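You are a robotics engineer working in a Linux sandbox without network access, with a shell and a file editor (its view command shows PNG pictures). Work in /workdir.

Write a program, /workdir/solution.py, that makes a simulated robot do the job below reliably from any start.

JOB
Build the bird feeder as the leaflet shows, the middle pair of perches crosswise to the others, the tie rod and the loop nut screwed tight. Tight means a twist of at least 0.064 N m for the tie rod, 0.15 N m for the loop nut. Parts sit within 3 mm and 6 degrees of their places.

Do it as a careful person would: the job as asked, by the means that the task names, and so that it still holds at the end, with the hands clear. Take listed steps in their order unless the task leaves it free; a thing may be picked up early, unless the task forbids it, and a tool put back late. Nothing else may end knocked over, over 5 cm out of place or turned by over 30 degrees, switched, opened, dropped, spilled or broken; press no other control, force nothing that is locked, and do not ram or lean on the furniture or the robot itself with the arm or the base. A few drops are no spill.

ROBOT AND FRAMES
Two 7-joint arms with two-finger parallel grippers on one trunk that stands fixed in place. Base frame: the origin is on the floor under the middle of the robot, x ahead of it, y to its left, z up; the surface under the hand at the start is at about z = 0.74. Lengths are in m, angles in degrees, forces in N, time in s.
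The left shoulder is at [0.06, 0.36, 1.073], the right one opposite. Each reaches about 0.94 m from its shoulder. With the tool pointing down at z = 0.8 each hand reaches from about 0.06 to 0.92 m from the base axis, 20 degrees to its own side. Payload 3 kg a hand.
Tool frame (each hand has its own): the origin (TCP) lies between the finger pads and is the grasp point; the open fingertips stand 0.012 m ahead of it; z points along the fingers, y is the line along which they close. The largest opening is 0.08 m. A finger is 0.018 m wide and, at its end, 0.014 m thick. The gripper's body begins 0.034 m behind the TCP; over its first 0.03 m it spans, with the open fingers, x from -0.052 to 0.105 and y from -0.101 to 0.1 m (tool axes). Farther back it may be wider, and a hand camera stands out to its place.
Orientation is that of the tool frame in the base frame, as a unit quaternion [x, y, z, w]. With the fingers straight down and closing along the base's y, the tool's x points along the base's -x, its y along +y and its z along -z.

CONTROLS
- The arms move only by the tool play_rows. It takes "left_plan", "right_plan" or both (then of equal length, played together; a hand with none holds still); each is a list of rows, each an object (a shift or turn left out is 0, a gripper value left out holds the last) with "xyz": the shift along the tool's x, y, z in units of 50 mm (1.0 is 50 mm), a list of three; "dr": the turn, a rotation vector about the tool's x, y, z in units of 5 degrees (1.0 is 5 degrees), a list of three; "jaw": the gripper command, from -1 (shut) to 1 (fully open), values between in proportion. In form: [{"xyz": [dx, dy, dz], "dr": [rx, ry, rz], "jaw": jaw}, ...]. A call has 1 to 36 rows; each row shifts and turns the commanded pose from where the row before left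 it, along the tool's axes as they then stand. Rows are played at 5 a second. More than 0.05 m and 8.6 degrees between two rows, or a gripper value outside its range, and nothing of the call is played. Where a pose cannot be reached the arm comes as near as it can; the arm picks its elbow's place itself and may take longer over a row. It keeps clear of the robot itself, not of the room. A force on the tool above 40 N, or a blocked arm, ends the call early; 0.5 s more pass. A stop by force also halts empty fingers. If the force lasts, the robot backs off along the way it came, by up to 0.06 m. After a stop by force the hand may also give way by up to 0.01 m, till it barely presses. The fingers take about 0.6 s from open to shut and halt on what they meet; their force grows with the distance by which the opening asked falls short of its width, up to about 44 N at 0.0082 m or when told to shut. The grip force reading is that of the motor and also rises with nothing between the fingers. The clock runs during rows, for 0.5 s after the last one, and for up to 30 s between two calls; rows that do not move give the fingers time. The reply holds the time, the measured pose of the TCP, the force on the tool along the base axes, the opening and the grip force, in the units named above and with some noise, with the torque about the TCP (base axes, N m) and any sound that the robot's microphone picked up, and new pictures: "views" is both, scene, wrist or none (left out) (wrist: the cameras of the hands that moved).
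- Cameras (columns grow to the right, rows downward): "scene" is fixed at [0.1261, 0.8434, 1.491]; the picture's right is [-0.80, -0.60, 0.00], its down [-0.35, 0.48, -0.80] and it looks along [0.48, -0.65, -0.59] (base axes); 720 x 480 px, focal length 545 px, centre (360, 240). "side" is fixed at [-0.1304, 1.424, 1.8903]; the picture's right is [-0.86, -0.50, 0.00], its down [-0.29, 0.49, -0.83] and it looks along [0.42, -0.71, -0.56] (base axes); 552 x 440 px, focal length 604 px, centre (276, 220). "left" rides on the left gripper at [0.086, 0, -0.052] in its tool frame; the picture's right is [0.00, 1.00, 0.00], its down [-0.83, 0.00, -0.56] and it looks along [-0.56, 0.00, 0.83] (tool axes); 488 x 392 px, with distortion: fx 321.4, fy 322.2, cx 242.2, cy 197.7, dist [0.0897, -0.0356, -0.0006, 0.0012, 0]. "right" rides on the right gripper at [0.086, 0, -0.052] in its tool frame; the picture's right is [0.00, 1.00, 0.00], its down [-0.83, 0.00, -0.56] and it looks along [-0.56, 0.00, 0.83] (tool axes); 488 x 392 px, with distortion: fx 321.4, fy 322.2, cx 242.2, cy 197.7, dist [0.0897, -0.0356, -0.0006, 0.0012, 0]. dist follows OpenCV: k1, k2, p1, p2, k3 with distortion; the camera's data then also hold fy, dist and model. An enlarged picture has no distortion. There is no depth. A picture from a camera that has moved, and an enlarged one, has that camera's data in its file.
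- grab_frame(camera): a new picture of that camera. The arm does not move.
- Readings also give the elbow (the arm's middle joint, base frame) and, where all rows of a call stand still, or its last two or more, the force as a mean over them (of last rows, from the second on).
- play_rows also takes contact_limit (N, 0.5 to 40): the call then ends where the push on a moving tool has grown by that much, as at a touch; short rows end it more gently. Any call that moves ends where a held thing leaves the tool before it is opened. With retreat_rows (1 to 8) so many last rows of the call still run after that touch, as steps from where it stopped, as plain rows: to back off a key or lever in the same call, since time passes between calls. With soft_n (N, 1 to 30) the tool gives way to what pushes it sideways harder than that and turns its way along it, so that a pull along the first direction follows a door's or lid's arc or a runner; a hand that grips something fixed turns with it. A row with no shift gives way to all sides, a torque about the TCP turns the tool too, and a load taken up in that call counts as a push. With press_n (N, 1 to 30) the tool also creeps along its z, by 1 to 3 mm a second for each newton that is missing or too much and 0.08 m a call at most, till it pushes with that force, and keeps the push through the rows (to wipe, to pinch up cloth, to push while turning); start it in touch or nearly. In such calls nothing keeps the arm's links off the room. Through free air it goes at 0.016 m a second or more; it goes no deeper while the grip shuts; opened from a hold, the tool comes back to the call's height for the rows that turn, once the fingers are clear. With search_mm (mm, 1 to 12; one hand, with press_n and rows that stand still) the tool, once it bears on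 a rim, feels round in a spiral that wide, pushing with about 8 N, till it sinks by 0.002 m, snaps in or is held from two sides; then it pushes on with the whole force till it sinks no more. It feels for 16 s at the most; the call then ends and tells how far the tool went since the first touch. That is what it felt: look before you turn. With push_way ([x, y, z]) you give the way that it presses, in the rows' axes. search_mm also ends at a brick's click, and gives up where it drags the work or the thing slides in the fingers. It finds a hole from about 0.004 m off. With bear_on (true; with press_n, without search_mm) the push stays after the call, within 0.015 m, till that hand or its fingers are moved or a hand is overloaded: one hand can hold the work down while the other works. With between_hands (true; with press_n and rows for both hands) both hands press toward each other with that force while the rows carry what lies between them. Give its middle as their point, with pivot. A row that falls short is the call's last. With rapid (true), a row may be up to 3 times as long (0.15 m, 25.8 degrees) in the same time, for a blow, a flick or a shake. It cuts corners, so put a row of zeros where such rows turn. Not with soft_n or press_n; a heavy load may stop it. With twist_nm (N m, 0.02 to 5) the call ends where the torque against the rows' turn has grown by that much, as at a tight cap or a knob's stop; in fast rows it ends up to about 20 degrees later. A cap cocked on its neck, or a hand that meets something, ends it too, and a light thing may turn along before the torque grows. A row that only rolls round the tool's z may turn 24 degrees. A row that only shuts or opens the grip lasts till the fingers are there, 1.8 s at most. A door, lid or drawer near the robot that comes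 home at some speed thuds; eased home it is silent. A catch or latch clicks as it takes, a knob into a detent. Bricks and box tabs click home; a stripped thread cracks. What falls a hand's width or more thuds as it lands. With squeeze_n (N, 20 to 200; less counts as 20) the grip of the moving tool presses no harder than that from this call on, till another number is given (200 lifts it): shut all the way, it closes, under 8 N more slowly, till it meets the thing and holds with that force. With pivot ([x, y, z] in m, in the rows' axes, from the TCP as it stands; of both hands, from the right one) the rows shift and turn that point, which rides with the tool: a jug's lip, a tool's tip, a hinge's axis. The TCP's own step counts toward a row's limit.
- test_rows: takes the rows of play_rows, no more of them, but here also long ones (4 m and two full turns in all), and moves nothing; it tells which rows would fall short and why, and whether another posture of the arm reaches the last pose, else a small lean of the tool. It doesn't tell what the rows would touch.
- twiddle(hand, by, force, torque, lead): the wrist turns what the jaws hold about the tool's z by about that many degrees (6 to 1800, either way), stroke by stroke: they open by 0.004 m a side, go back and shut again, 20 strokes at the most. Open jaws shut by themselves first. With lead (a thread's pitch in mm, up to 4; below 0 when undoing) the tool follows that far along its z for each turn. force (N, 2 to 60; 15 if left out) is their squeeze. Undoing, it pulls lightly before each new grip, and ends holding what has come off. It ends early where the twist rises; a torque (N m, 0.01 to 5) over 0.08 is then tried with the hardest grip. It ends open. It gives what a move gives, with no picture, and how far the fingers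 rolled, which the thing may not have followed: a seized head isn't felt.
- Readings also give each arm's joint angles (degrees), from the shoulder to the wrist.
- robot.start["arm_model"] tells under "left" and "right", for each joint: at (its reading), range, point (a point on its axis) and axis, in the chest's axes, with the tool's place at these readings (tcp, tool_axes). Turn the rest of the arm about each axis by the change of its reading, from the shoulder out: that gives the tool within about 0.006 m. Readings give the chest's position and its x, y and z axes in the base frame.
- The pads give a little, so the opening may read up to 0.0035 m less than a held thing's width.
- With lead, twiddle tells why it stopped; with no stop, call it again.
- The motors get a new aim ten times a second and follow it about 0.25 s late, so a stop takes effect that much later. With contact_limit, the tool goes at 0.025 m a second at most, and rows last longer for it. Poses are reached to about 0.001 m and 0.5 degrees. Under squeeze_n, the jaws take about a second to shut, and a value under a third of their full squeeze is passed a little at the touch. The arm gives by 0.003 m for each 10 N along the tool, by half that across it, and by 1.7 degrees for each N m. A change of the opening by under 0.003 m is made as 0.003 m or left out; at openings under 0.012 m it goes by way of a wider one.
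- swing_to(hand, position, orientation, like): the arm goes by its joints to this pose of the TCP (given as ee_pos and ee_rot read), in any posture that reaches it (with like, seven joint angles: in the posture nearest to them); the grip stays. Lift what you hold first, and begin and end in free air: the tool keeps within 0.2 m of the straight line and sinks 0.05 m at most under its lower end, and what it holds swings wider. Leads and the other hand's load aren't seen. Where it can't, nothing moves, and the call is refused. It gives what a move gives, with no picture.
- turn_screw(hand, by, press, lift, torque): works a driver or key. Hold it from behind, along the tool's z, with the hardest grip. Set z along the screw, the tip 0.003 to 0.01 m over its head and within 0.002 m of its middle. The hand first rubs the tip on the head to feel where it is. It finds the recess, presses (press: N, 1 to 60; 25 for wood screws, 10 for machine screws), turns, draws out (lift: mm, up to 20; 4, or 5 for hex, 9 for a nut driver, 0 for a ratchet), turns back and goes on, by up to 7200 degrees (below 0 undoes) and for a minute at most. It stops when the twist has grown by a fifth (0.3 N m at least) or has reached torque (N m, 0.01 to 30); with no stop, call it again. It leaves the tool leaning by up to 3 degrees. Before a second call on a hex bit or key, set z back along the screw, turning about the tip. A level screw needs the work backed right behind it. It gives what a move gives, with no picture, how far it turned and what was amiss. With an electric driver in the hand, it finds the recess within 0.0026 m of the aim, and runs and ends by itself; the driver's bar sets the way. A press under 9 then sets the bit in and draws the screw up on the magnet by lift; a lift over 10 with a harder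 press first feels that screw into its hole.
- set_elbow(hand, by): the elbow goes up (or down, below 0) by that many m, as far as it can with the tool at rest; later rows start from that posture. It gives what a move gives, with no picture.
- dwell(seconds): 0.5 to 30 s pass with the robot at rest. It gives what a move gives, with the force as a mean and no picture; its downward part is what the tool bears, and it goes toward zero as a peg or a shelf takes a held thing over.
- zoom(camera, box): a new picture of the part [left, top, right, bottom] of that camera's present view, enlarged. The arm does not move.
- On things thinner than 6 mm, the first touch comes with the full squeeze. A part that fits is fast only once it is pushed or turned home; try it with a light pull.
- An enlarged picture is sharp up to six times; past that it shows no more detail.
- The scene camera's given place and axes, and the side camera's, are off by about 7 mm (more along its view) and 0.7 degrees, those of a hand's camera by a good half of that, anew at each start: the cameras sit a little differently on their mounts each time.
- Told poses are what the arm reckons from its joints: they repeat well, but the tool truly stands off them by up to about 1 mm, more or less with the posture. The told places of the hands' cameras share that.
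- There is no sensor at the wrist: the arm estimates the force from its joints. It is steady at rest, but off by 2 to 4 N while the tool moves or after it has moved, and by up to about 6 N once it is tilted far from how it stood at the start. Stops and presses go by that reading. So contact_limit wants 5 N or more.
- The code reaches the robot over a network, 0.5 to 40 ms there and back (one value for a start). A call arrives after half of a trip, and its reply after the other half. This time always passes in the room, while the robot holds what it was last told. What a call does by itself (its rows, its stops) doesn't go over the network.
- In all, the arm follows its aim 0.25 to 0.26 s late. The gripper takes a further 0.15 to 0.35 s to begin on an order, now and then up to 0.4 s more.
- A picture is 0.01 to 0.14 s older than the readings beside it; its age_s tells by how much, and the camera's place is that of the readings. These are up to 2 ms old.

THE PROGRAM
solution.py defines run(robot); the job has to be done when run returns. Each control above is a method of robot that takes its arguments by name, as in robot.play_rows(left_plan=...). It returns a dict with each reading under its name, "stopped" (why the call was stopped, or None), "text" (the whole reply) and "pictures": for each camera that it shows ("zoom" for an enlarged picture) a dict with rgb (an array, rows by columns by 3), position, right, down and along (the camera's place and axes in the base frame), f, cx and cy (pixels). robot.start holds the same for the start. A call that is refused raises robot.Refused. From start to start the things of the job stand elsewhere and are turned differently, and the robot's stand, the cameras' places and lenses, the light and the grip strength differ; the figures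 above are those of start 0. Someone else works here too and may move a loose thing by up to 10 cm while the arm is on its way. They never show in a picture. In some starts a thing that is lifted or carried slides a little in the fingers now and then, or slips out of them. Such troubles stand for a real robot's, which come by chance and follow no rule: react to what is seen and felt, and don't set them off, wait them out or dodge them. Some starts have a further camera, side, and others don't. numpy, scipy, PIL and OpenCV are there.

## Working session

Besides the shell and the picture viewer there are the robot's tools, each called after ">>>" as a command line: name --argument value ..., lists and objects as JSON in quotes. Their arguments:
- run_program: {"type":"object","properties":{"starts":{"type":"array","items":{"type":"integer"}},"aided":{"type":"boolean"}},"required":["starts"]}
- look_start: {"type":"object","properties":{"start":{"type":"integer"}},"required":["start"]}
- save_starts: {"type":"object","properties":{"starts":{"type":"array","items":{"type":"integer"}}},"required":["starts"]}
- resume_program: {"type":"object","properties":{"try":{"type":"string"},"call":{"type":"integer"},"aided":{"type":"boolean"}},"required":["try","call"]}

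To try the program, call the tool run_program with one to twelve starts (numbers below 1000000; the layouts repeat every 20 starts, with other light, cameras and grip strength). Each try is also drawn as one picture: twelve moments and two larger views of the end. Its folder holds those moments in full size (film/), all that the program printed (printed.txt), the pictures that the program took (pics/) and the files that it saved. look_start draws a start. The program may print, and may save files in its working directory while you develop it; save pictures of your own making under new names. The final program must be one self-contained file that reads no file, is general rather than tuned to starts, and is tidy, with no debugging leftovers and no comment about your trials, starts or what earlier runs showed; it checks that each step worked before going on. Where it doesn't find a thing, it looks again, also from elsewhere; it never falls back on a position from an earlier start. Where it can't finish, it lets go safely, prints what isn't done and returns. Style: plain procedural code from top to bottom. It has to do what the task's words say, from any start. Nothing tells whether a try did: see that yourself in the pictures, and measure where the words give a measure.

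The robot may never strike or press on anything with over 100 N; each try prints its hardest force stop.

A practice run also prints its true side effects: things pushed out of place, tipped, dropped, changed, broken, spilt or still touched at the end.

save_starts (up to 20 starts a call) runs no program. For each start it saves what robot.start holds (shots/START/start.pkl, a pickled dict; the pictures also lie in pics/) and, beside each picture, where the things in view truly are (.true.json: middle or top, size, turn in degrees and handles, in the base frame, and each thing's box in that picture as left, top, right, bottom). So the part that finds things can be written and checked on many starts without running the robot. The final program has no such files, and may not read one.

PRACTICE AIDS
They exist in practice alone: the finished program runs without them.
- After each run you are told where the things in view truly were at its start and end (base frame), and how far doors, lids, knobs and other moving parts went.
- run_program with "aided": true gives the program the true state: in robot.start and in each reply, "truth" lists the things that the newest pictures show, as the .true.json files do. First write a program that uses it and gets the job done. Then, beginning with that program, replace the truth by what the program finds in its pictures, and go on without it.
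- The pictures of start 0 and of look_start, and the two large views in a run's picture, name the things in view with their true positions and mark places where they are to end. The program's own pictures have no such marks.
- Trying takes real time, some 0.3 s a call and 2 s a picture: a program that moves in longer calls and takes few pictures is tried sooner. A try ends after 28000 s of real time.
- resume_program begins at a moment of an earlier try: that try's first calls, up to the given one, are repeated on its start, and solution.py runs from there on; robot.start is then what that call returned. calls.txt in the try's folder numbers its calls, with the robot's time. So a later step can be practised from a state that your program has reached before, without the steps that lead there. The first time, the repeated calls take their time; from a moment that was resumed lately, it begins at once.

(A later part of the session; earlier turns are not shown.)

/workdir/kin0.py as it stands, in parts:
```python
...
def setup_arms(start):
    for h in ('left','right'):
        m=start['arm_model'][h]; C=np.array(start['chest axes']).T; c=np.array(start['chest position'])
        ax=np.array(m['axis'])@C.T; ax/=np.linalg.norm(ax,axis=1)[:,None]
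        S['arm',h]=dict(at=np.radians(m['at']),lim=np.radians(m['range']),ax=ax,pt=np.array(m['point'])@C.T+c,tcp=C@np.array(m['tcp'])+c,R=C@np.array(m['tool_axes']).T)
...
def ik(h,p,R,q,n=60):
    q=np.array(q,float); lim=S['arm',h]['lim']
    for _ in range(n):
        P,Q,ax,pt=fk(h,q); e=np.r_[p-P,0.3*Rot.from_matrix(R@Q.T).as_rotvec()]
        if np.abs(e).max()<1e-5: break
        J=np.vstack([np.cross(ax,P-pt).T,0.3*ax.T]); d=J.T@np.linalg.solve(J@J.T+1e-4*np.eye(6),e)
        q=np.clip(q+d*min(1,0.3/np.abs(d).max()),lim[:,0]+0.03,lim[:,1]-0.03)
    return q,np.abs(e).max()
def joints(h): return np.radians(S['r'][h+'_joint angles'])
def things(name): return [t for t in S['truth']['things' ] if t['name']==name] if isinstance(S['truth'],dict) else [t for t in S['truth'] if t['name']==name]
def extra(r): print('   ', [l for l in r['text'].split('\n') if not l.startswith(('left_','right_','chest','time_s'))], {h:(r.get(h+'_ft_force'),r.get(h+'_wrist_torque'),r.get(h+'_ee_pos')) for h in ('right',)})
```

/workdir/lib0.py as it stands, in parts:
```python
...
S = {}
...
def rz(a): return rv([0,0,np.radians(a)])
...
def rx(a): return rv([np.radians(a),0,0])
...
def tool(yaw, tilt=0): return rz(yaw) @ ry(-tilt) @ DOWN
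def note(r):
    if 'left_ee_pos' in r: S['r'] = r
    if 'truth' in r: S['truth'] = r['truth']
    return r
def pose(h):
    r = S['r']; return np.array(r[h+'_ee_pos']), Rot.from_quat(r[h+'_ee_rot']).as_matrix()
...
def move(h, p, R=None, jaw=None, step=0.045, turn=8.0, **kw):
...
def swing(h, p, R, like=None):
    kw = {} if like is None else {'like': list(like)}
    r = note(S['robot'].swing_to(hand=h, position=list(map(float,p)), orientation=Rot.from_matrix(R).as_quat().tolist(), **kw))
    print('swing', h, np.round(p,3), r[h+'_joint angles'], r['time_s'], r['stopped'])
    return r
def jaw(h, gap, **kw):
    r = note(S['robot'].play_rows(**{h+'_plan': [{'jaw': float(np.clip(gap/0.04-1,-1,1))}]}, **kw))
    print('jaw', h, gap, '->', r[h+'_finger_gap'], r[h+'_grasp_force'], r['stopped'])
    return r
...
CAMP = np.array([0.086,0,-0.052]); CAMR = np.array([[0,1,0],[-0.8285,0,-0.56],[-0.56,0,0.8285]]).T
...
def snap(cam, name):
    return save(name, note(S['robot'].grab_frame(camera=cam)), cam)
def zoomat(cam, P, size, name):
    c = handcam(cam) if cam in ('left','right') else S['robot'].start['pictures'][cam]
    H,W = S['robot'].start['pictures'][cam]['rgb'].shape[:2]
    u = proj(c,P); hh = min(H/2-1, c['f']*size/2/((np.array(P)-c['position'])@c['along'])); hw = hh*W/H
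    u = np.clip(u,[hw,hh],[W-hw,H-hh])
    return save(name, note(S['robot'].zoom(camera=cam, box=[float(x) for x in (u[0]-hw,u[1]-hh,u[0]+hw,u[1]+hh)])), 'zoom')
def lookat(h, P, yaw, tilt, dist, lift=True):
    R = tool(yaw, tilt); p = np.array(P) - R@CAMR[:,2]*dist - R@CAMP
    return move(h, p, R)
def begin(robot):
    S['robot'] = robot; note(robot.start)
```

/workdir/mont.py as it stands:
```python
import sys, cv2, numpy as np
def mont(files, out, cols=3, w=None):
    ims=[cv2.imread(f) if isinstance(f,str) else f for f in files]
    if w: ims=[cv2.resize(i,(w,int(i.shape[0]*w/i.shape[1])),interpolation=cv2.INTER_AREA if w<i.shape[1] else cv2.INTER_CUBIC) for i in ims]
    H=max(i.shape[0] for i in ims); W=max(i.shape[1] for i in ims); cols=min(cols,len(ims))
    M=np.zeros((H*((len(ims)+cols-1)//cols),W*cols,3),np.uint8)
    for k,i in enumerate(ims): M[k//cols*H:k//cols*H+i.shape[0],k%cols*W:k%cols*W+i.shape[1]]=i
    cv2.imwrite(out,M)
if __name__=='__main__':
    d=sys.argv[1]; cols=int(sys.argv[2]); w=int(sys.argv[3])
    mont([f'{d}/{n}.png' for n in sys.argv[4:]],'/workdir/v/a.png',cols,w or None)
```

```bash
cd /workdir; cat > e1.py <<'EOF'
def tr(*names):
    S['truth']=None; note(S['robot'].grab_frame(camera='side'))
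    print('  T',[[(t['centre'],t['yaw'],t['tilt'],t['foot_top_z']) for t in things(n)] for n in names])
def run(robot):
    S['robot']=robot; note(robot.dwell(seconds=0.5))
    lookat('left',[0.595,0.028,0.765],-80,35,0.32)
    r=move('right',[0.5945,0.028,1.012],tool(0),step=0.002,contact_limit=5); extra(r); tr('tie rod','feeder dish'); zoomat('left',[0.595,0.028,0.765],0.05,'a0')
    for k in range(5):
        r=note(robot.twiddle(hand='right',by=360,force=15,torque=0.08,lead=1.25)); extra(r); print(r['time_s'],r['right_finger_gap'],r['right_joint angles'][6]); tr('tie rod','feeder dish'); zoomat('left',[0.595,0.028,0.765],0.05,f'a{k+1}')
EOF
cat lib0.py kin0.py e1.py > solution.py
```

```text
(no output)
```

>>> resume_program --try "runs/006_start0" --call 15 --aided true

```text
start 0: the program crashed; ended at 23 s after 4 calls; force stops 0; side effects: bf rod is still touched; picture: runs/008_start0/film.png
truly, at the start (base frame, m): feeder dish middle [0.595, 0.028, 0.75], turned 173.0 degrees; seed cone middle [0.492, 0.382, 0.754], turned 149.0 degrees; port block middle [0.38, 0.133, 0.759], turned -79.0 degrees; perch middle [0.73, -0.099, 0.746], turned 173.0 degrees; perch middle [0.632, -0.17, 0.761], turned 179.0 degrees; seed tube middle [0.38, 0.28, 0.765], turned 109.0 degrees; port block middle [0.48, 0.233, 0.759], turned -104.0 degrees; perch middle [0.632, -0.206, 0.761], turned 179.0 degrees; perch middle [0.631, -0.242, 0.761], turned 179.0 degrees; seed tube middle [0.407, 0.404, 0.765], turned 107.0 degrees; port block middle [0.615, 0.203, 0.759], turned -148.0 degrees; perch middle [0.631, -0.278, 0.761], turned 179.0 degrees; perch middle [0.63, -0.314, 0.761], turned 179.0 degrees; seed tube middle [0.571, 0.369,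 0.765], turned -57.0 degrees; feeder roof middle [0.448, -0.159, 0.76], turned -12.0 degrees; tie rod middle [0.652, -0.361, 0.888], turned -91.0 degrees
truly, at the end (base frame, m): feeder dish middle [0.595, 0.028, 0.75], turned 173.0 degrees; seed cone middle [0.492, 0.382, 0.754], turned 149.0 degrees; port block middle [0.38, 0.133, 0.759], turned -79.0 degrees; perch middle [0.73, -0.099, 0.746], turned 173.0 degrees; perch middle [0.632, -0.17, 0.761], turned 179.0 degrees; seed tube middle [0.38, 0.28, 0.765], turned 109.0 degrees; port block middle [0.48, 0.233, 0.759], turned -104.0 degrees; perch middle [0.632, -0.206, 0.761], turned 179.0 degrees; perch middle [0.631, -0.242, 0.761], turned 179.0 degrees; seed tube middle [0.407, 0.404, 0.765], turned 107.0 degrees; port block middle [0.615, 0.203, 0.759], turned -148.0 degrees; perch middle [0.631, -0.278, 0.761], turned 179.0 degrees; perch middle [0.63, -0.314, 0.761], turned 179.0 degrees; seed tube middle [0.571, 0.369, 0.765], turned -57.0 degrees; feeder roof middle [0.448, -0.159, 0.76], turned -12.0 degrees; tie rod middle [0.595, 0.028, 0.903], turned -91.0 degrees
move left [0.5605 0.2236 0.8861] err [ 0.4 -1.3 -0.4] 0.48 F [-1.2, 2.8, -3.0] gap 0.08 t 21.2 None
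move right [0.5945 0.028  1.012 ] err [0.2 0.2 7.8] 0.11 F [-2.0, 1.4, 2.4] gap 0.0119 t 23.1 stopped in row 7 (right hand): the force on the tool changed by as much as was asked; the commanded pose now lies on the row's line, as far along as the tool got
    ["right joints allow a turn about the tool's z of: [80.0, -270.0]", "stopped in row 7 (right hand): the force on the tool changed by as much as was asked; the commanded pose now lies on the row's line, as far along as the tool got"] {'right': ([-2.0, 1.4, 2.4], [-0.18, -0.08, 0.16], [0.5947, 0.0282, 1.0198])}
  T [[([0.595, 0.028, 0.903], -91.0, 0, [0.76, 1.047])], [([0.595, 0.028, 0.75], 173.0, 0, [0.74, 0.76])]]
Traceback (most recent call last):
  File "solution.py", line 97, in run
    r=move('right',[0.5945,0.028,1.012],tool(0),step=0.002,contact_limit=5); extra(r); tr('tie rod','feeder dish'); zoomat('left',[0.595,0.028,0.765],0.05,'a0')
                                                                                                                    ~~~~~~^^^^^^^^^^^^^^^^^^^^^^^^^^^^^^^^^^^^^^
  File "solution.py", line 58, in zoomat
    H,W = S['robot'].start['pictures'][cam]['rgb'].shape[:2]
          ~~~~~~~~~~~~~~~~~~~~~~~~~~~~^^^^^
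KeyError: 'left'
```

```bash
cd /workdir; sed -i "s/H,W = S\['robot'\].start\['pictures'\]\[cam\]\['rgb'\].shape\[:2\]/H,W = 392,488/" lib0.py; cat lib0.py kin0.py e1.py > solution.py
```

```text
(no output)
```

>>> resume_program --try "runs/006_start0" --call 15 --aided true

```text
start 0: the program ran to its end; ended at 170 s after 20 calls; force stops 0; side effects: none; picture: runs/009_start0/film.png
truly, at the start (base frame, m): feeder dish middle [0.595, 0.028, 0.75], turned 173.0 degrees; seed cone middle [0.492, 0.382, 0.754], turned 149.0 degrees; port block middle [0.38, 0.133, 0.759], turned -79.0 degrees; perch middle [0.73, -0.099, 0.746], turned 173.0 degrees; perch middle [0.632, -0.17, 0.761], turned 179.0 degrees; seed tube middle [0.38, 0.28, 0.765], turned 109.0 degrees; port block middle [0.48, 0.233, 0.759], turned -104.0 degrees; perch middle [0.632, -0.206, 0.761], turned 179.0 degrees; perch middle [0.631, -0.242, 0.761], turned 179.0 degrees; seed tube middle [0.407, 0.404, 0.765], turned 107.0 degrees; port block middle [0.615, 0.203, 0.759], turned -148.0 degrees; perch middle [0.631, -0.278, 0.761], turned 179.0 degrees; perch middle [0.63, -0.314, 0.761], turned 179.0 degrees; seed tube middle [0.571, 0.369, 0.765], turned -57.0 degrees; feeder roof middle [0.448, -0.159, 0.76], turned -12.0 degrees; tie rod middle [0.652, -0.361, 0.888], turned -91.0 degrees
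truly, at the end (base frame, m): feeder dish middle [0.593, 0.026, 0.75], turned 155.0 degrees; seed cone middle [0.492, 0.382, 0.754], turned 149.0 degrees; port block middle [0.38, 0.133, 0.759], turned -79.0 degrees; perch middle [0.73, -0.099, 0.746], turned 173.0 degrees; perch middle [0.632, -0.17, 0.761], turned 179.0 degrees; seed tube middle [0.38, 0.28, 0.765], turned 109.0 degrees; port block middle [0.48, 0.233, 0.759], turned -104.0 degrees; perch middle [0.632, -0.206, 0.761], turned 179.0 degrees; perch middle [0.631, -0.242, 0.761], turned 179.0 degrees; seed tube middle [0.407, 0.404, 0.765], turned 107.0 degrees; port block middle [0.615, 0.203, 0.759], turned -148.0 degrees; perch middle [0.631, -0.278, 0.761], turned 179.0 degrees; perch middle [0.63, -0.314, 0.761], turned 179.0 degrees; seed tube middle [0.571, 0.369, 0.765], turned -57.0 degrees; feeder roof middle [0.448, -0.159, 0.76], turned -12.0 degrees; tie rod middle [0.593, 0.026, 0.897], turned -93.0 degrees
move left [0.5605 0.2236 0.8861] err [ 0.4 -1.3 -0.4] 0.48 F [-1.2, 2.8, -3.0] gap 0.08 t 21.2 None
move right [0.5945 0.028  1.012 ] err [0.2 0.2 7.8] 0.11 F [-2.0, 1.4, 2.4] gap 0.0119 t 23.1 stopped in row 7 (right hand): the force on the tool changed by as much as was asked; the commanded pose now lies on the row's line, as far along as the tool got
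    ["right joints allow a turn about the tool's z of: [80.0, -270.0]", "stopped in row 7 (right hand): the force on the tool changed by as much as was asked; the commanded pose now lies on the row's line, as far along as the tool got"] {'right': ([-2.0, 1.4, 2.4], [-0.18, -0.08, 0.16], [0.5947, 0.0282, 1.0198])}
  T [[([0.595, 0.028, 0.903], -91.0, 0, [0.76, 1.047])], [([0.595, 0.028, 0.75], 173.0, 0, [0.74, 0.76])]]
    ['fingers rolled: 360.0', 'strokes: 3'] {'right': ([0.8, -0.5, 1.6], [0.02, 0.18, -0.02], [0.5953, 0.0272, 1.0189])}
51.8 0.02 38.8
  T [[([0.595, 0.026, 0.902], -91.0, 0, [0.758, 1.046])], [([0.595, 0.026, 0.75], 164.0, 0, [0.74, 0.76])]]
    ['fingers rolled: 360.0', 'strokes: 3'] {'right': ([-0.9, 0.7, 1.8], [-0.06, 0.01, -0.04], [0.5952, 0.0266, 1.0174])}
81.2 0.02 39.2
  T [[([0.595, 0.027, 0.901], -91.0, 0, [0.757, 1.045])], [([0.595, 0.027, 0.75], 163.0, 0, [0.74, 0.76])]]
    ['fingers rolled: 360.0', 'strokes: 3'] {'right': ([-0.4, -1.8, 1.1], [0.04, 0.26, -0.03], [0.5934, 0.0267, 1.0158])}
110.7 0.02 39.5
  T [[([0.594, 0.026, 0.9], -91.0, 0, [0.756, 1.044])], [([0.594, 0.026, 0.75], 161.0, 0, [0.74, 0.76])]]
    ['fingers rolled: 360.0', 'strokes: 3'] {'right': ([2.0, -1.6, 1.3], [0.01, 0.22, 0.21], [0.5933, 0.0263, 1.0143])}
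140.1 0.02 40.2
  T [[([0.593, 0.026, 0.898], -92.0, 0, [0.755, 1.042])], [([0.593, 0.026, 0.75], 157.0, 0, [0.74, 0.76])]]
    ['fingers rolled: 360.0', 'strokes: 3'] {'right': ([-2.1, -0.8, 1.8], [-0.03, 0.03, 0.14], [0.5935, 0.0261, 1.0126])}
170.1 0.02 40.6
  T [[([0.593, 0.026, 0.897], -93.0, 0, [0.753, 1.041])], [([0.593, 0.026, 0.75], 155.0, 0, [0.74, 0.76])]]
```

```bash
cd /workdir; tail -3 runs/009_start0/calls.txt; cat > e1.py <<'EOF'
def tr(*names):
    S['truth']=None; note(S['robot'].grab_frame(camera='side'))
    print('  T',[[(t['centre'],t['yaw'],t['tilt'],t['foot_top_z']) for t in things(n)] for n in names])
def run(robot):
    S['robot']=robot; note(robot.dwell(seconds=0.5))
    R=tool(-80,35); c=np.array([0.593,0.026,0.74])
    d=rz(-80)@[-1,0,0]
    move('left',c+d*0.058+[0,0,0.08],R,jaw=-1)
    r=move('left',c+d*0.058+[0,0,0.01],R,step=0.005,contact_limit=6); extra(r)
    r=note(robot.play_rows(left_plan=[{}]*6,press_n=12,push_way=(R.T@[0,0,-1]).tolist(),bear_on=True)); extra(r); print(pose('left')[0],r['left_ft_force'])
    for k in range(5):
        r=note(robot.twiddle(hand='right',by=360,force=15,torque=0.1,lead=1.25)); extra(r); print(r['time_s'],r['right_finger_gap'],r['right_joint angles'][6],r['left_ft_force']); tr('tie rod','feeder dish')
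        if r['stopped']: break
    zoomat('left',[0.593,0.026,0.765],0.05,'a0')
EOF
cat lib0.py kin0.py e1.py > solution.py
```

```text
33 170.1 s twiddle
34 170.1 s grab_frame
35 170.1 s zoom
```

>>> resume_program --try "runs/009_start0" --call 35 --aided true

```text
start 0: the program ran to its end; ended at 249 s after 9 calls; force stops 2, the hardest at 46 N; side effects: bf dish is still touched; picture: runs/010_start0/film.png
truly, at the start (base frame, m): feeder dish middle [0.595, 0.028, 0.75], turned 173.0 degrees; seed cone middle [0.492, 0.382, 0.754], turned 149.0 degrees; port block middle [0.38, 0.133, 0.759], turned -79.0 degrees; perch middle [0.73, -0.099, 0.746], turned 173.0 degrees; perch middle [0.632, -0.17, 0.761], turned 179.0 degrees; seed tube middle [0.38, 0.28, 0.765], turned 109.0 degrees; port block middle [0.48, 0.233, 0.759], turned -104.0 degrees; perch middle [0.632, -0.206, 0.761], turned 179.0 degrees; perch middle [0.631, -0.242, 0.761], turned 179.0 degrees; seed tube middle [0.407, 0.404, 0.765], turned 107.0 degrees; port block middle [0.615, 0.203, 0.759], turned -148.0 degrees; perch middle [0.631, -0.278, 0.761], turned 179.0 degrees; perch middle [0.63, -0.314, 0.761], turned 179.0 degrees; seed tube middle [0.571, 0.369, 0.765], turned -57.0 degrees; feeder roof middle [0.448, -0.159, 0.76], turned -12.0 degrees; tie rod middle [0.652, -0.361, 0.888], turned -91.0 degrees
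truly, at the end (base frame, m): feeder dish middle [0.593, 0.026, 0.75], turned 152.0 degrees; seed cone middle [0.492, 0.382, 0.754], turned 149.0 degrees; port block middle [0.38, 0.133, 0.759], turned -79.0 degrees; perch middle [0.73, -0.099, 0.746], turned 173.0 degrees; perch middle [0.632, -0.17, 0.761], turned 179.0 degrees; seed tube middle [0.38, 0.28, 0.765], turned 109.0 degrees; port block middle [0.48, 0.233, 0.759], turned -104.0 degrees; perch middle [0.632, -0.206, 0.761], turned 179.0 degrees; perch middle [0.631, -0.242, 0.761], turned 179.0 degrees; seed tube middle [0.407, 0.404, 0.765], turned 107.0 degrees; port block middle [0.616, 0.203, 0.759], turned -147.0 degrees; perch middle [0.631, -0.278, 0.761], turned 179.0 degrees; perch middle [0.63, -0.314, 0.761], turned 179.0 degrees; seed tube middle [0.571, 0.369, 0.765], turned -57.0 degrees; feeder roof middle [0.448, -0.159, 0.76], turned -12.0 degrees; tie rod middle [0.593, 0.026, 0.896], turned -110.0 degrees
move left [0.5829 0.0831 0.82  ] err [-0.3  1.7  0. ] 0.17 F [0.9, 2.9, -3.2] gap 0.0 t 174.5 None
move left [0.5829 0.0831 0.75  ] err [ 0.2  1.9 10. ] 0.33 F [-1.0, 3.9, -2.5] gap 0.0101 t 177.9 stopped in row 15 (left hand): the force on the tool passed its limit at 43 N (the readings are from after the stop); the commanded pose is now the measured one
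    ["left joints allow a turn about the tool's z of: [180.0, -40.0]", 'stops so far: 1, the hardest at 43 N', 'stopped in row 15 (left hand): the force on the tool passed its limit at 43 N (the readings are from after the stop); the commanded pose is now the measured one'] {'right': ([-1.2, -1.3, 0.0], [0.04, 0.02, 0.06], [0.5936, 0.0272, 1.0135])}
    ["left joints allow a turn about the tool's z of: [180.0, -40.0]", 'stops so far: 2, the hardest at 46 N', 'stopped in row 3 (left hand): the force on the tool passed its limit at 46 N (the readings are from after the stop); the commanded pose is now the measured one'] {'right': ([-0.7, -1.6, 0.0], [0.04, 0.13, 0.02], [0.5937, 0.0271, 1.0134])}
[0.583  0.0863 0.7604] [1.3, 1.3, -4.1]
    ['stops so far: 2, the hardest at 46 N', 'fingers rolled: 360.0', 'strokes: 8'] {'right': ([-0.6, 0.1, 3.3], [-0.08, 0.23, 0.12], [0.5933, 0.0257, 1.0117])}
237.1 0.02 71.4 [0.2, 0.2, -4.5]
  T [[([0.593, 0.026, 0.896], -95.0, 0, [0.752, 1.04])], [([0.593, 0.026, 0.75], 152.0, 0, [0.74, 0.76])]]
    ['stops so far: 2, the hardest at 46 N', 'fingers rolled: 2.0', 'strokes: 2', 'stopped: the twist at the wrist rose to the torque asked for'] {'right': ([1.7, -0.8, 2.3], [0.08, 0.43, 0.2], [0.5931, 0.0255, 1.0117])}
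249.3 0.0197 83.4 [0.2, 0.1, -4.5]
  T [[([0.593, 0.026, 0.896], -110.0, 0, [0.752, 1.04])], [([0.593, 0.026, 0.75], 152.0, 0, [0.74, 0.76])]]
```

```bash
cd /workdir; cat > e1.py <<'EOF'
def tr(*names):
    S['truth']=None; note(S['robot'].grab_frame(camera='side'))
    return [[(t['yaw'],t['foot_top_z'][0]) for t in things(n)] for n in names]
def ex(r): return [l[:90] for l in r['text'].split('\n') if not l.startswith(('left_','right_','chest','time_s','right joints','left joints'))]
def run(robot):
    S['robot']=robot; note(robot.dwell(seconds=0.5))
    move('right',pose('right')[0],tool(100),turn=8)
    jaw('right',0)
    r=note(robot.dwell(seconds=1)); print(r['right_ft_force'],r['right_wrist_torque'],tr('tie rod','feeder dish'))
    r=note(robot.play_rows(right_plan=[{'xyz':[0,0,0.01]}]*4)); print(r['right_ft_force'],r['right_wrist_torque'],pose('right')[0])
    r=note(robot.play_rows(right_plan=[{}]*5,press_n=15)); print(r['right_ft_force'],r['right_wrist_torque'],pose('right')[0],ex(r))
    for k in range(22):
        n=9 if k==0 else 3
        r=note(robot.play_rows(right_plan=[{'dr':[0,0,1 if k==0 else 0.6]}]*n+[{}]*3,press_n=15,bear_on=True)); e=ex(r)
        a=np.degrees(np.arctan2(*(-pose('right')[1][1::-1,0])))
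        print(round(a,1),r['right_ft_force'],r['right_wrist_torque'],pose('right')[0][2],tr('tie rod','feeder dish'),e)
EOF
cat lib0.py kin0.py e1.py > solution.py
```

```text
(no output)
```

>>> resume_program --try "runs/009_start0" --call 35 --aided true

```text
start 0: the program ran to its end; ended at 218 s after 51 calls; force stops 0; side effects: bf rod is still touched; picture: runs/011_start0/film.png
truly, at the start (base frame, m): feeder dish middle [0.595, 0.028, 0.75], turned 173.0 degrees; seed cone middle [0.492, 0.382, 0.754], turned 149.0 degrees; port block middle [0.38, 0.133, 0.759], turned -79.0 degrees; perch middle [0.73, -0.099, 0.746], turned 173.0 degrees; perch middle [0.632, -0.17, 0.761], turned 179.0 degrees; seed tube middle [0.38, 0.28, 0.765], turned 109.0 degrees; port block middle [0.48, 0.233, 0.759], turned -104.0 degrees; perch middle [0.632, -0.206, 0.761], turned 179.0 degrees; perch middle [0.631, -0.242, 0.761], turned 179.0 degrees; seed tube middle [0.407, 0.404, 0.765], turned 107.0 degrees; port block middle [0.615, 0.203, 0.759], turned -148.0 degrees; perch middle [0.631, -0.278, 0.761], turned 179.0 degrees; perch middle [0.63, -0.314, 0.761], turned 179.0 degrees; seed tube middle [0.571, 0.369, 0.765], turned -57.0 degrees; feeder roof middle [0.448, -0.159, 0.76], turned -12.0 degrees; tie rod middle [0.652, -0.361, 0.888], turned -91.0 degrees
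truly, at the end (base frame, m): feeder dish middle [0.595, 0.028, 0.75], turned 153.0 degrees; seed cone middle [0.492, 0.382, 0.754], turned 149.0 degrees; port block middle [0.38, 0.133, 0.759], turned -79.0 degrees; perch middle [0.73, -0.099, 0.746], turned 173.0 degrees; perch middle [0.632, -0.17, 0.761], turned 179.0 degrees; seed tube middle [0.38, 0.28, 0.765], turned 109.0 degrees; port block middle [0.48, 0.233, 0.759], turned -104.0 degrees; perch middle [0.632, -0.206, 0.761], turned 179.0 degrees; perch middle [0.631, -0.242, 0.761], turned 179.0 degrees; seed tube middle [0.407, 0.404, 0.765], turned 107.0 degrees; port block middle [0.615, 0.203, 0.759], turned -148.0 degrees; perch middle [0.631, -0.278, 0.761], turned 179.0 degrees; perch middle [0.63, -0.314, 0.761], turned 179.0 degrees; seed tube middle [0.571, 0.369, 0.765], turned -57.0 degrees; feeder roof middle [0.448, -0.159, 0.76], turned -12.0 degrees; tie rod middle [0.594, 0.028, 0.896], turned 50.0 degrees
move right [0.5934 0.0265 1.0127] err [ 0.1 -0.2  0.7] 0.32 F [-0.8, 1.0, 0.5] gap 0.02 t 174.5 None
jaw right 0 -> 0.0119 44.4 None
[-1.3, 1.0, 0.7] [-0.01, 0.19, 0.1] [[(-92.0, 0.753)], [(155.0, 0.74)]]
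[-1.6, 0.8, 4.7] [-0.03, 0.23, 0.1] [0.5934 0.0265 1.0132]
[-3.7, -1.4, 15.2] [-0.09, 0.33, 0.09] [0.5935 0.0267 1.0132] []
55.3 [-4.0, -4.4, 14.6] [0.14, 0.16, -0.06] 1.013 [[(-137.0, 0.753)], [(155.0, 0.74)]] []
46.3 [-3.7, -0.6, 15.2] [-0.11, 0.02, -0.13] 1.013 [[(-146.0, 0.753)], [(155.0, 0.74)]] []
37.0 [-3.9, -3.2, 14.7] [0.0, 0.11, 0.01] 1.013 [[(-155.0, 0.753)], [(155.0, 0.74)]] []
28.2 [-2.8, -4.6, 16.8] [0.21, 0.35, 0.05] 1.0129 [[(-164.0, 0.753)], [(154.0, 0.74)]] []
19.2 [-3.5, -2.6, 15.2] [0.06, 0.05, 0.16] 1.0129 [[(-173.0, 0.753)], [(154.0, 0.74)]] []
9.9 [-2.8, -1.2, 15.0] [0.18, 0.05, 0.16] 1.0128 [[(178.0, 0.753)], [(154.0, 0.74)]] []
1.1 [0.0, -1.1, 15.2] [-0.04, 0.46, 0.1] 1.0128 [[(169.0, 0.753)], [(154.0, 0.74)]] []
-8.1 [-0.2, -2.5, 14.5] [-0.14, 0.15, 0.14] 1.0127 [[(160.0, 0.753)], [(154.0, 0.74)]] []
-16.7 [-1.0, -2.1, 14.2] [0.13, 0.19, 0.1] 1.0127 [[(151.0, 0.753)], [(154.0, 0.74)]] []
-26.0 [-0.2, -0.2, 15.3] [-0.23, 0.15, 0.02] 1.0126 [[(142.0, 0.753)], [(154.0, 0.74)]] []
-34.8 [-0.1, -2.0, 14.7] [0.07, 0.33, 0.1] 1.0126 [[(133.0, 0.753)], [(154.0, 0.74)]] []
-43.5 [-1.7, -1.8, 15.4] [0.07, 0.14, 0.0] 1.0124 [[(125.0, 0.753)], [(154.0, 0.74)]] []
-53.0 [-1.9, 1.0, 15.6] [-0.57, 0.09, 0.0] 1.0123 [[(115.0, 0.753)], [(154.0, 0.74)]] []
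-61.8 [-1.1, -0.3, 14.5] [0.13, 0.23, 0.03] 1.0123 [[(106.0, 0.753)], [(153.0, 0.74)]] []
-70.6 [-0.1, -1.9, 14.3] [0.08, 0.6, -0.04] 1.0122 [[(98.0, 0.753)], [(153.0, 0.74)]] []
-80.0 [-1.6, -0.9, 14.9] [0.03, 0.42, 0.14] 1.0122 [[(89.0, 0.753)], [(153.0, 0.74)]] []
-89.0 [-1.7, -0.9, 16.4] [-0.01, 0.33, 0.06] 1.0121 [[(80.0, 0.753)], [(153.0, 0.74)]] []
-97.9 [-0.3, 1.0, 13.7] [0.19, 0.56, 0.03] 1.012 [[(71.0, 0.753)], [(153.0, 0.74)]] []
-106.7 [-0.8, 0.7, 16.1] [0.18, 0.43, 0.04] 1.0118 [[(62.0, 0.753)], [(153.0, 0.74)]] []
-115.8 [-2.3, 1.8, 15.4] [0.18, 0.32, 0.18] 1.0117 [[(54.0, 0.753)], [(153.0, 0.74)]] []
-120.4 [2.4, 2.1, 17.0] [0.34, 0.23, 0.19] 1.0116 [[(49.0, 0.753)], [(152.0, 0.74)]] ['right hand out of reach, approached as far as the arm can: row 2 (row 2: joint 7 at its en']
-120.4 [2.3, 1.4, 15.3] [0.05, 0.21, 0.25] 1.0116 [[(50.0, 0.753)], [(153.0, 0.74)]] ['right hand out of reach, approached as far as the arm can: row 1 (row 1: joint 7 at its en']
```

```bash
cd /workdir; tail -1 runs/011_start0/calls.txt; cat > e1.py <<'EOF'
def tr(*names):
    S['truth']=None; note(S['robot'].grab_frame(camera='side'))
    return [[(t['yaw'],t['foot_top_z'][0]) for t in things(n)] for n in names]
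def ex(r): return [l[:90] for l in r['text'].split('\n') if not l.startswith(('left_','right_','chest','time_s','right joints','left joints'))]
def run(robot):
    S['robot']=robot; note(robot.dwell(seconds=0.5))
    jaw('right',0.022)
    move('right',[0.594,0.0275,1.012],tool(-10),turn=8)
    move('right',[0.594,0.0275,1.012],tool(120),turn=8)
    jaw('right',0)
    r=note(robot.dwell(seconds=1)); print(r['right_ft_force'],r['right_wrist_torque'],tr('tie rod','feeder dish'))
    r=note(robot.play_rows(right_plan=[{'xyz':[0,0,0.01]}]*4))
    r=note(robot.play_rows(right_plan=[{}]*5,press_n=20))
    for k in range(26):
        r=note(robot.play_rows(right_plan=[{'dr':[0,0,0.6]}]*3+[{}]*3,press_n=20,bear_on=True)); e=ex(r)
        a=np.degrees(np.arctan2(*(-pose('right')[1][1::-1,0])))
        print(round(a,1),r['right_ft_force'][2],r['right_wrist_torque'][2],tr('tie rod','feeder dish'),e)
EOF
cat lib0.py kin0.py e1.py > solution.py
```

```text
86 218.2 s grab_frame
```

>>> resume_program --try "runs/011_start0" --call 86 --aided true

```text
start 0: the program ran to its end; ended at 278 s after 61 calls; force stops 0; side effects: bf rod is still touched; picture: runs/012_start0/film.png
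truly, at the start (base frame, m): feeder dish middle [0.595, 0.028, 0.75], turned 173.0 degrees; seed cone middle [0.492, 0.382, 0.754], turned 149.0 degrees; port block middle [0.38, 0.133, 0.759], turned -79.0 degrees; perch middle [0.73, -0.099, 0.746], turned 173.0 degrees; perch middle [0.632, -0.17, 0.761], turned 179.0 degrees; seed tube middle [0.38, 0.28, 0.765], turned 109.0 degrees; port block middle [0.48, 0.233, 0.759], turned -104.0 degrees; perch middle [0.632, -0.206, 0.761], turned 179.0 degrees; perch middle [0.631, -0.242, 0.761], turned 179.0 degrees; seed tube middle [0.407, 0.404, 0.765], turned 107.0 degrees; port block middle [0.615, 0.203, 0.759], turned -148.0 degrees; perch middle [0.631, -0.278, 0.761], turned 179.0 degrees; perch middle [0.63, -0.314, 0.761], turned 179.0 degrees; seed tube middle [0.571, 0.369, 0.765], turned -57.0 degrees; feeder roof middle [0.448, -0.159, 0.76], turned -12.0 degrees; tie rod middle [0.652, -0.361, 0.888], turned -91.0 degrees
truly, at the end (base frame, m): feeder dish middle [0.595, 0.026, 0.75], turned 150.0 degrees; seed cone middle [0.492, 0.382, 0.754], turned 149.0 degrees; port block middle [0.38, 0.133, 0.759], turned -79.0 degrees; perch middle [0.73, -0.099, 0.746], turned 173.0 degrees; perch middle [0.632, -0.17, 0.761], turned 179.0 degrees; seed tube middle [0.38, 0.28, 0.765], turned 109.0 degrees; port block middle [0.48, 0.233, 0.759], turned -104.0 degrees; perch middle [0.632, -0.206, 0.761], turned 179.0 degrees; perch middle [0.631, -0.242, 0.761], turned 179.0 degrees; seed tube middle [0.407, 0.404, 0.765], turned 107.0 degrees; port block middle [0.615, 0.203, 0.759], turned -148.0 degrees; perch middle [0.631, -0.278, 0.761], turned 179.0 degrees; perch middle [0.63, -0.314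, 0.761], turned 179.0 degrees; seed tube middle [0.571, 0.369, 0.765], turned -57.0 degrees; feeder roof middle [0.448, -0.159, 0.76], turned -12.0 degrees; tie rod middle [0.594, 0.025, 0.896], turned -114.0 degrees
jaw right 0.022 -> 0.022 0.1 None
move right [0.594  0.0275 1.012 ] err [-0.7  0.5 -1.2] 0.23 F [-0.6, 0.5, 1.5] gap 0.022 t 223.5 None
move right [0.594  0.0275 1.012 ] err [ 0.1  0.4 -0.3] 0.28 F [0.4, -1.3, 0.1] gap 0.022 t 227.5 None
jaw right 0 -> 0.0119 44.2 None
[1.5, -0.7, 0.1] [0.09, 0.19, 0.03] [[(76.0, 0.753)], [(153.0, 0.74)]]
111.2 18.5 0.15 [[(67.0, 0.753)], [(153.0, 0.74)]] []
102.2 21.2 0.1 [[(58.0, 0.753)], [(153.0, 0.74)]] []
93.1 20.7 0.06 [[(49.0, 0.753)], [(153.0, 0.74)]] []
84.1 19.7 0.14 [[(40.0, 0.753)], [(153.0, 0.74)]] []
75.5 20.4 0.01 [[(31.0, 0.753)], [(153.0, 0.74)]] []
66.1 21.5 0.2 [[(21.0, 0.753)], [(153.0, 0.74)]] []
57.4 21.5 0.14 [[(13.0, 0.752)], [(153.0, 0.74)]] []
48.4 19.6 0.07 [[(4.0, 0.752)], [(153.0, 0.74)]] []
39.3 21.1 0.14 [[(-6.0, 0.752)], [(153.0, 0.74)]] []
30.0 20.2 0.19 [[(-15.0, 0.752)], [(153.0, 0.74)]] []
21.1 20.9 0.03 [[(-24.0, 0.752)], [(153.0, 0.74)]] []
11.9 18.7 0.15 [[(-33.0, 0.752)], [(153.0, 0.74)]] []
3.2 20.2 -0.02 [[(-42.0, 0.752)], [(153.0, 0.74)]] []
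-6.1 20.9 0.14 [[(-51.0, 0.752)], [(153.0, 0.74)]] []
-14.7 20.6 0.18 [[(-60.0, 0.752)], [(153.0, 0.74)]] []
-24.0 20.0 0.06 [[(-69.0, 0.752)], [(153.0, 0.74)]] []
-32.6 20.8 -0.07 [[(-78.0, 0.752)], [(153.0, 0.74)]] []
-41.8 19.1 0.16 [[(-87.0, 0.752)], [(153.0, 0.74)]] []
-50.7 18.6 0.11 [[(-96.0, 0.752)], [(153.0, 0.74)]] []
-59.5 20.6 0.1 [[(-104.0, 0.752)], [(153.0, 0.74)]] []
-68.4 19.4 0.43 [[(-111.0, 0.752)], [(152.0, 0.74)]] []
-77.4 21.3 0.27 [[(-111.0, 0.752)], [(152.0, 0.74)]] []
-86.3 20.3 0.51 [[(-112.0, 0.752)], [(152.0, 0.74)]] []
-95.1 18.8 0.38 [[(-112.0, 0.752)], [(152.0, 0.74)]] []
-104.4 20.1 0.26 [[(-112.0, 0.752)], [(152.0, 0.74)]] []
-113.7 21.5 0.25 [[(-114.0, 0.752)], [(150.0, 0.74)]] []
```

```bash
cd /workdir
cat > e1.py <<'EOF'
def tr(name,near):
    S['truth']=None; note(S['robot'].grab_frame(camera='side'))
    t=min(things(name),key=lambda t:np.hypot(t['centre'][0]-near[0],t['centre'][1]-near[1])); print('  T',name,t['centre'],t['yaw'],t['tilt'],t['foot_top_z'])
def ex(r): return [l[:90] for l in r['text'].split('\n') if not l.startswith(('left_','right_','chest','time_s','right joints','left joints'))]
def go(h,p,R,**k):
    import io,contextlib
    with contextlib.redirect_stdout(io.StringIO()): 
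        move(h,p,R,**k); return move(h,p,R)
def steps(h,n,d=0.001):
    out=[]
    for k in range(n):
        R=pose(h)[1]; r=note(S['robot'].play_rows(**{h+'_plan':[{'xyz':(R.T@[0,0,-d/0.05]).tolist()},{},{}]}))
        out.append((round(pose(h)[0][2]*1000,1),r[h+'_ft_force'][2],*ex(r)))
        if r[h+'_ft_force'][2]>22: break
    print([tuple(float(a) if not isinstance(a,str) else a for a in o) for o in out])
def run(robot):
    begin(robot); D=np.array([0.595,0.028,0])
    go('left',[0.48,0.233,0.85],tool(76)); go('left',[0.48,0.233,0.77],tool(76),step=0.02); jaw('left',0)
    go('left',[0.48,0.15,1.0],tool(0),step=0.03); go('left',[0.5,0.1,1.05],rx(-55)@tool(0))
    lookat('right',[0.5,0.09,1.04],90,56,0.24); zoomat('right',[0.5,0.09,1.04],0.1,'bunder')
    go('right',[0.5,-0.2,1.1],tool(0))
    go('left',D+[0,0,0.9],tool(-7)); go('left',D+[0,0,0.793],tool(-7),step=0.02); steps('left',14); jaw('left',0.08); tr('port block',D)
    go('left',D+[0,0,0.9],tool(-7)); go('left',[0.571,0.369,0.9],tool(33)); go('left',[0.571,0.369,0.775],tool(33),step=0.02); jaw('left',0)
    go('left',[0.571,0.369,0.9],tool(33));go('left',D+[0,0,0.9],tool(-7)); go('left',D+[0,0,0.831],tool(-7),step=0.02); steps('left',16); jaw('left',0.08); tr('seed tube',D)
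    go('left',D+[0,0,0.95],tool(-7)); go('left',[0.38,0.133,0.9],tool(11)); go('left',[0.38,0.133,0.772],tool(11),step=0.02); jaw('left',0)
    go('left',[0.38,0.133,0.92],tool(11)); go('left',D+[0,0,0.92],tool(-7)); go('left',D+[0,0,0.872],tool(-7),step=0.02); steps('left',16); jaw('left',0.08); tr('port block',D)
    go('left',D+[0,0,0.95],tool(-7)); lookat('left',D+[0,0,0.8],-97,50,0.3); zoomat('left',D+[0,0,0.81],0.15,'stack')
    d=rz(173)@[1,0,0]
    go('right',[0.645,-0.1702,0.85],tool(-1,20),jaw=-0.4); go('right',[0.645,-0.1702,0.773],tool(-1,20),step=0.02); jaw('right',0); snap('right','pheld0')
    go('right',[0.645,-0.1702,0.82],tool(-1,20),step=0.02); zoomat('right',pose('right')[0],0.06,'pheld1')
    go('right',[0.5,-0.1,0.82],tool(-7,20)); go('right',D+d*0.085+[0,0,0.81],tool(-7,20)); go('right',D+d*0.0475+[0,0,0.80],tool(-7,20),step=0.01)
    zoomat('left',D+d*0.05+[0,0,0.785],0.07,'pover'); zoomat('right',D+d*0.05+[0,0,0.785],0.07,'pover2')
EOF
cat lib0.py kin0.py e1.py > solution.py
```

```text
(no output)
```

>>> run_program --starts '[0]' --aided true

```text
start 0: the program ran to its end; ended at 135 s after 116 calls; force stops 0; side effects: bf port0 is still touched; bf perch1 is still touched; picture: runs/013_start0/film.png
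truly, at the start (base frame, m): feeder dish middle [0.595, 0.028, 0.75], turned 173.0 degrees; seed cone middle [0.492, 0.382, 0.754], turned 149.0 degrees; port block middle [0.38, 0.133, 0.759], turned -79.0 degrees; perch middle [0.73, -0.099, 0.746], turned 173.0 degrees; perch middle [0.632, -0.17, 0.761], turned 179.0 degrees; seed tube middle [0.38, 0.28, 0.765], turned 109.0 degrees; port block middle [0.48, 0.233, 0.759], turned -104.0 degrees; perch middle [0.632, -0.206, 0.761], turned 179.0 degrees; perch middle [0.631, -0.242, 0.761], turned 179.0 degrees; seed tube middle [0.407, 0.404, 0.765], turned 107.0 degrees; port block middle [0.615, 0.203, 0.759], turned -148.0 degrees; perch middle [0.631, -0.278, 0.761], turned 179.0 degrees; perch middle [0.63, -0.314, 0.761], turned 179.0 degrees; seed tube middle [0.571, 0.369, 0.765], turned -57.0 degrees; feeder roof middle [0.448, -0.159, 0.76], turned -12.0 degrees; tie rod middle [0.652, -0.361, 0.888], turned -91.0 degrees
truly, at the end (base frame, m): feeder dish middle [0.596, 0.028, 0.75], turned 173.0 degrees; seed cone middle [0.492, 0.382, 0.754], turned 149.0 degrees; port block middle [0.609, 0.026, 0.855], turned -97.0 degrees; perch middle [0.73, -0.099, 0.746], turned 173.0 degrees; perch middle [0.535, 0.035, 0.784], turned 174.0 degrees; seed tube middle [0.38, 0.28, 0.765], turned 109.0 degrees; port block middle [0.596, 0.027, 0.774], turned 173.0 degrees; perch middle [0.631, -0.241, 0.761], turned 177.0 degrees; seed tube middle [0.407, 0.404, 0.765], turned 107.0 degrees; port block middle [0.615, 0.203, 0.759], turned -148.0 degrees; perch middle [0.631, -0.277, 0.761], turned 177.0 degrees; perch middle [0.631, -0.313, 0.761], turned 177.0 degrees; seed tube middle [0.601, 0.026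, 0.817], turned -97.0 degrees; feeder roof middle [0.448, -0.159, 0.76], turned -12.0 degrees; loop nut middle [0.438, -0.387, 0.748], turned 81.0 degrees; leaflet middle [0.859, 0.346, 0.873], turned -101.0 degrees
jaw left 0 -> 0.058 43.9 None
move right [ 0.5    -0.0588  1.082 ] err [ 0.5  0.4 -0.1] 0.27 F [-2.0, -1.7, 1.9] gap 0.08 t 16.4 None
[(792.5, -2.1), (791.2, -1.7), (789.8, -1.9), (789.9, -1.9), (789.0, -1.5), (788.6, 0.9), (785.9, -2.5), (785.8, -2.0), (785.4, -0.4), (785.4, 2.6), (785.3, 2.8), (785.2, 4.5), (785.1, 7.8), (785.1, 6.5)]
jaw left 0.08 -> 0.08 0.1 None
  T port block [0.596, 0.027, 0.774] 173.0 0 [0.755, 0.793]
jaw left 0 -> 0.0499 44.2 None
[(830.1, -2.5), (828.9, -2.0), (828.0, -2.6), (826.9, -2.8), (825.5, -2.5), (825.6, -2.5), (824.3, -1.9), (823.3, -1.3), (823.2, 1.0), (823.2, 3.2), (823.2, 5.2), (823.2, 6.4), (823.2, 8.5), (823.2, 10.6), (823.2, 12.6), (823.2, 14.6)]
jaw left 0.08 -> 0.08 0.2 None
  T seed tube [0.595, 0.027, 0.813] -97.0 0 [0.788, 0.838]
jaw left 0 -> 0.0574 43.9 None
[(871.4, -5.4), (870.0, -5.7), (869.0, -4.8), (869.0, -4.8), (867.4, -4.5), (866.0, -4.9), (865.3, -3.6), (865.3, -1.5), (865.2, 0.6), (865.2, 2.6), (865.2, 4.4), (865.4, 6.2), (865.4, 7.6), (865.4, 9.2), (865.4, 11.4), (865.4, 13.1)]
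jaw left 0.08 -> 0.0795 0.0 None
  T port block [0.595, 0.027, 0.852] -96.0 0 [0.833, 0.871]
move left [0.6198 0.2298 0.8635] err [-0.7  0.2 -0. ] 0.61 F [0.6, 3.4, -4.6] gap 0.0795 t 120.7 None
jaw right 0 -> 0.013 44.1 None
```

```bash
cd /workdir; d=$(ls -d runs/* | tail -1); python3 mont.py $d 3 0 bunder stack pheld0 pheld1 pover pover2
```

```text
(no output)
```

View /workdir/v/a.png

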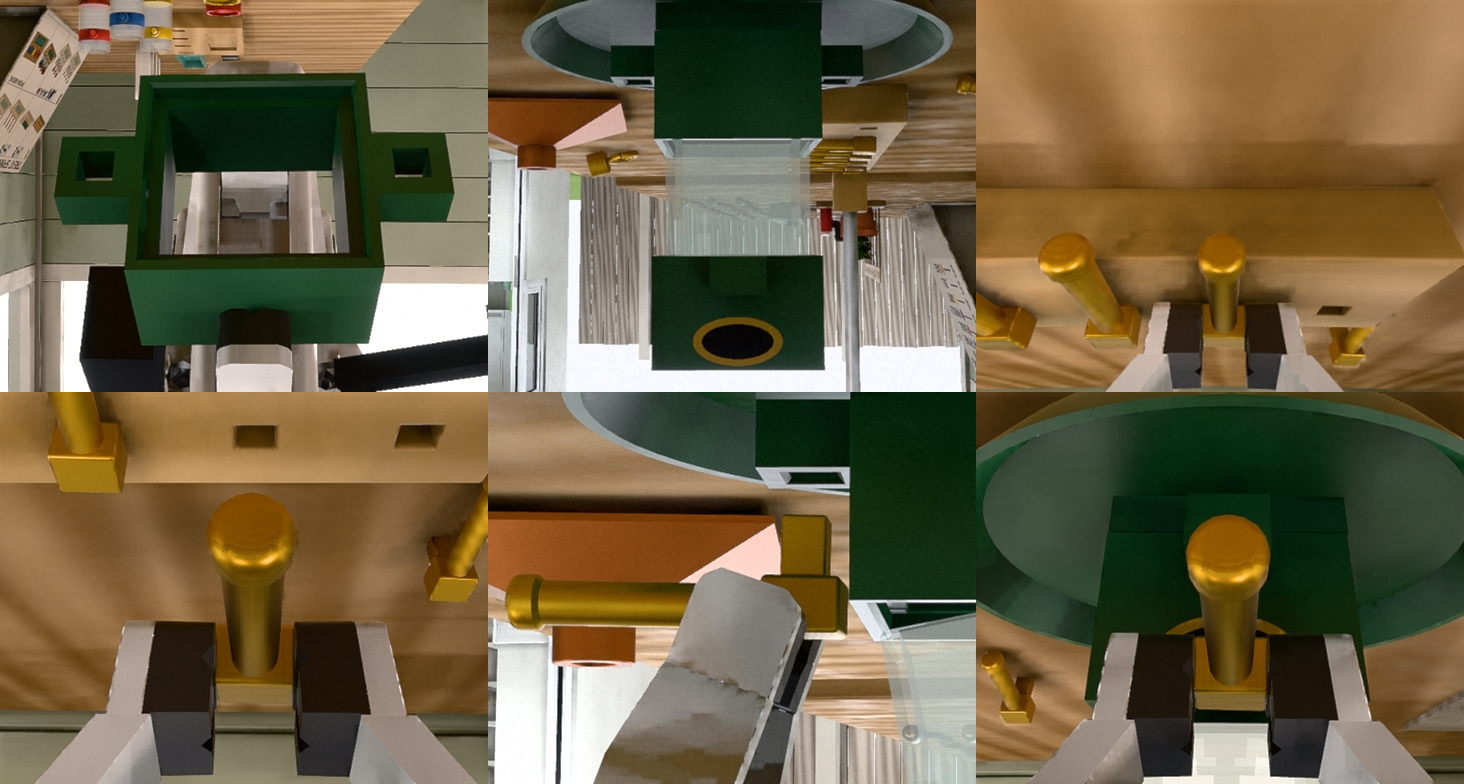

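```bash
cd /workdir
cat > e1.py <<'EOF'
def run(robot):
    import io,contextlib
    begin(robot); setup_arms(robot.start)
    with contextlib.redirect_stdout(io.StringIO()):
      for h,s,ys in (('left',1,(0.48,0.16)),('right',-1,(-0.46,-0.14))):
        q0=joints(h)
        for k,(x,y) in enumerate([(0.55,ys[1]),(0.30,ys[1]),(0.30,ys[0]),(0.55,ys[0])]):
            R=tool(0,-15); p=np.array([x,y,1.22])-R@CAMP
            q,e=ik(h,p,R,q0)
            swing(h,p,R,np.degrees(q)); snap(h,f'sv_{h}{k}')
EOF
cat lib0.py kin0.py e1.py > solution.py
```

```text
(no output)
```

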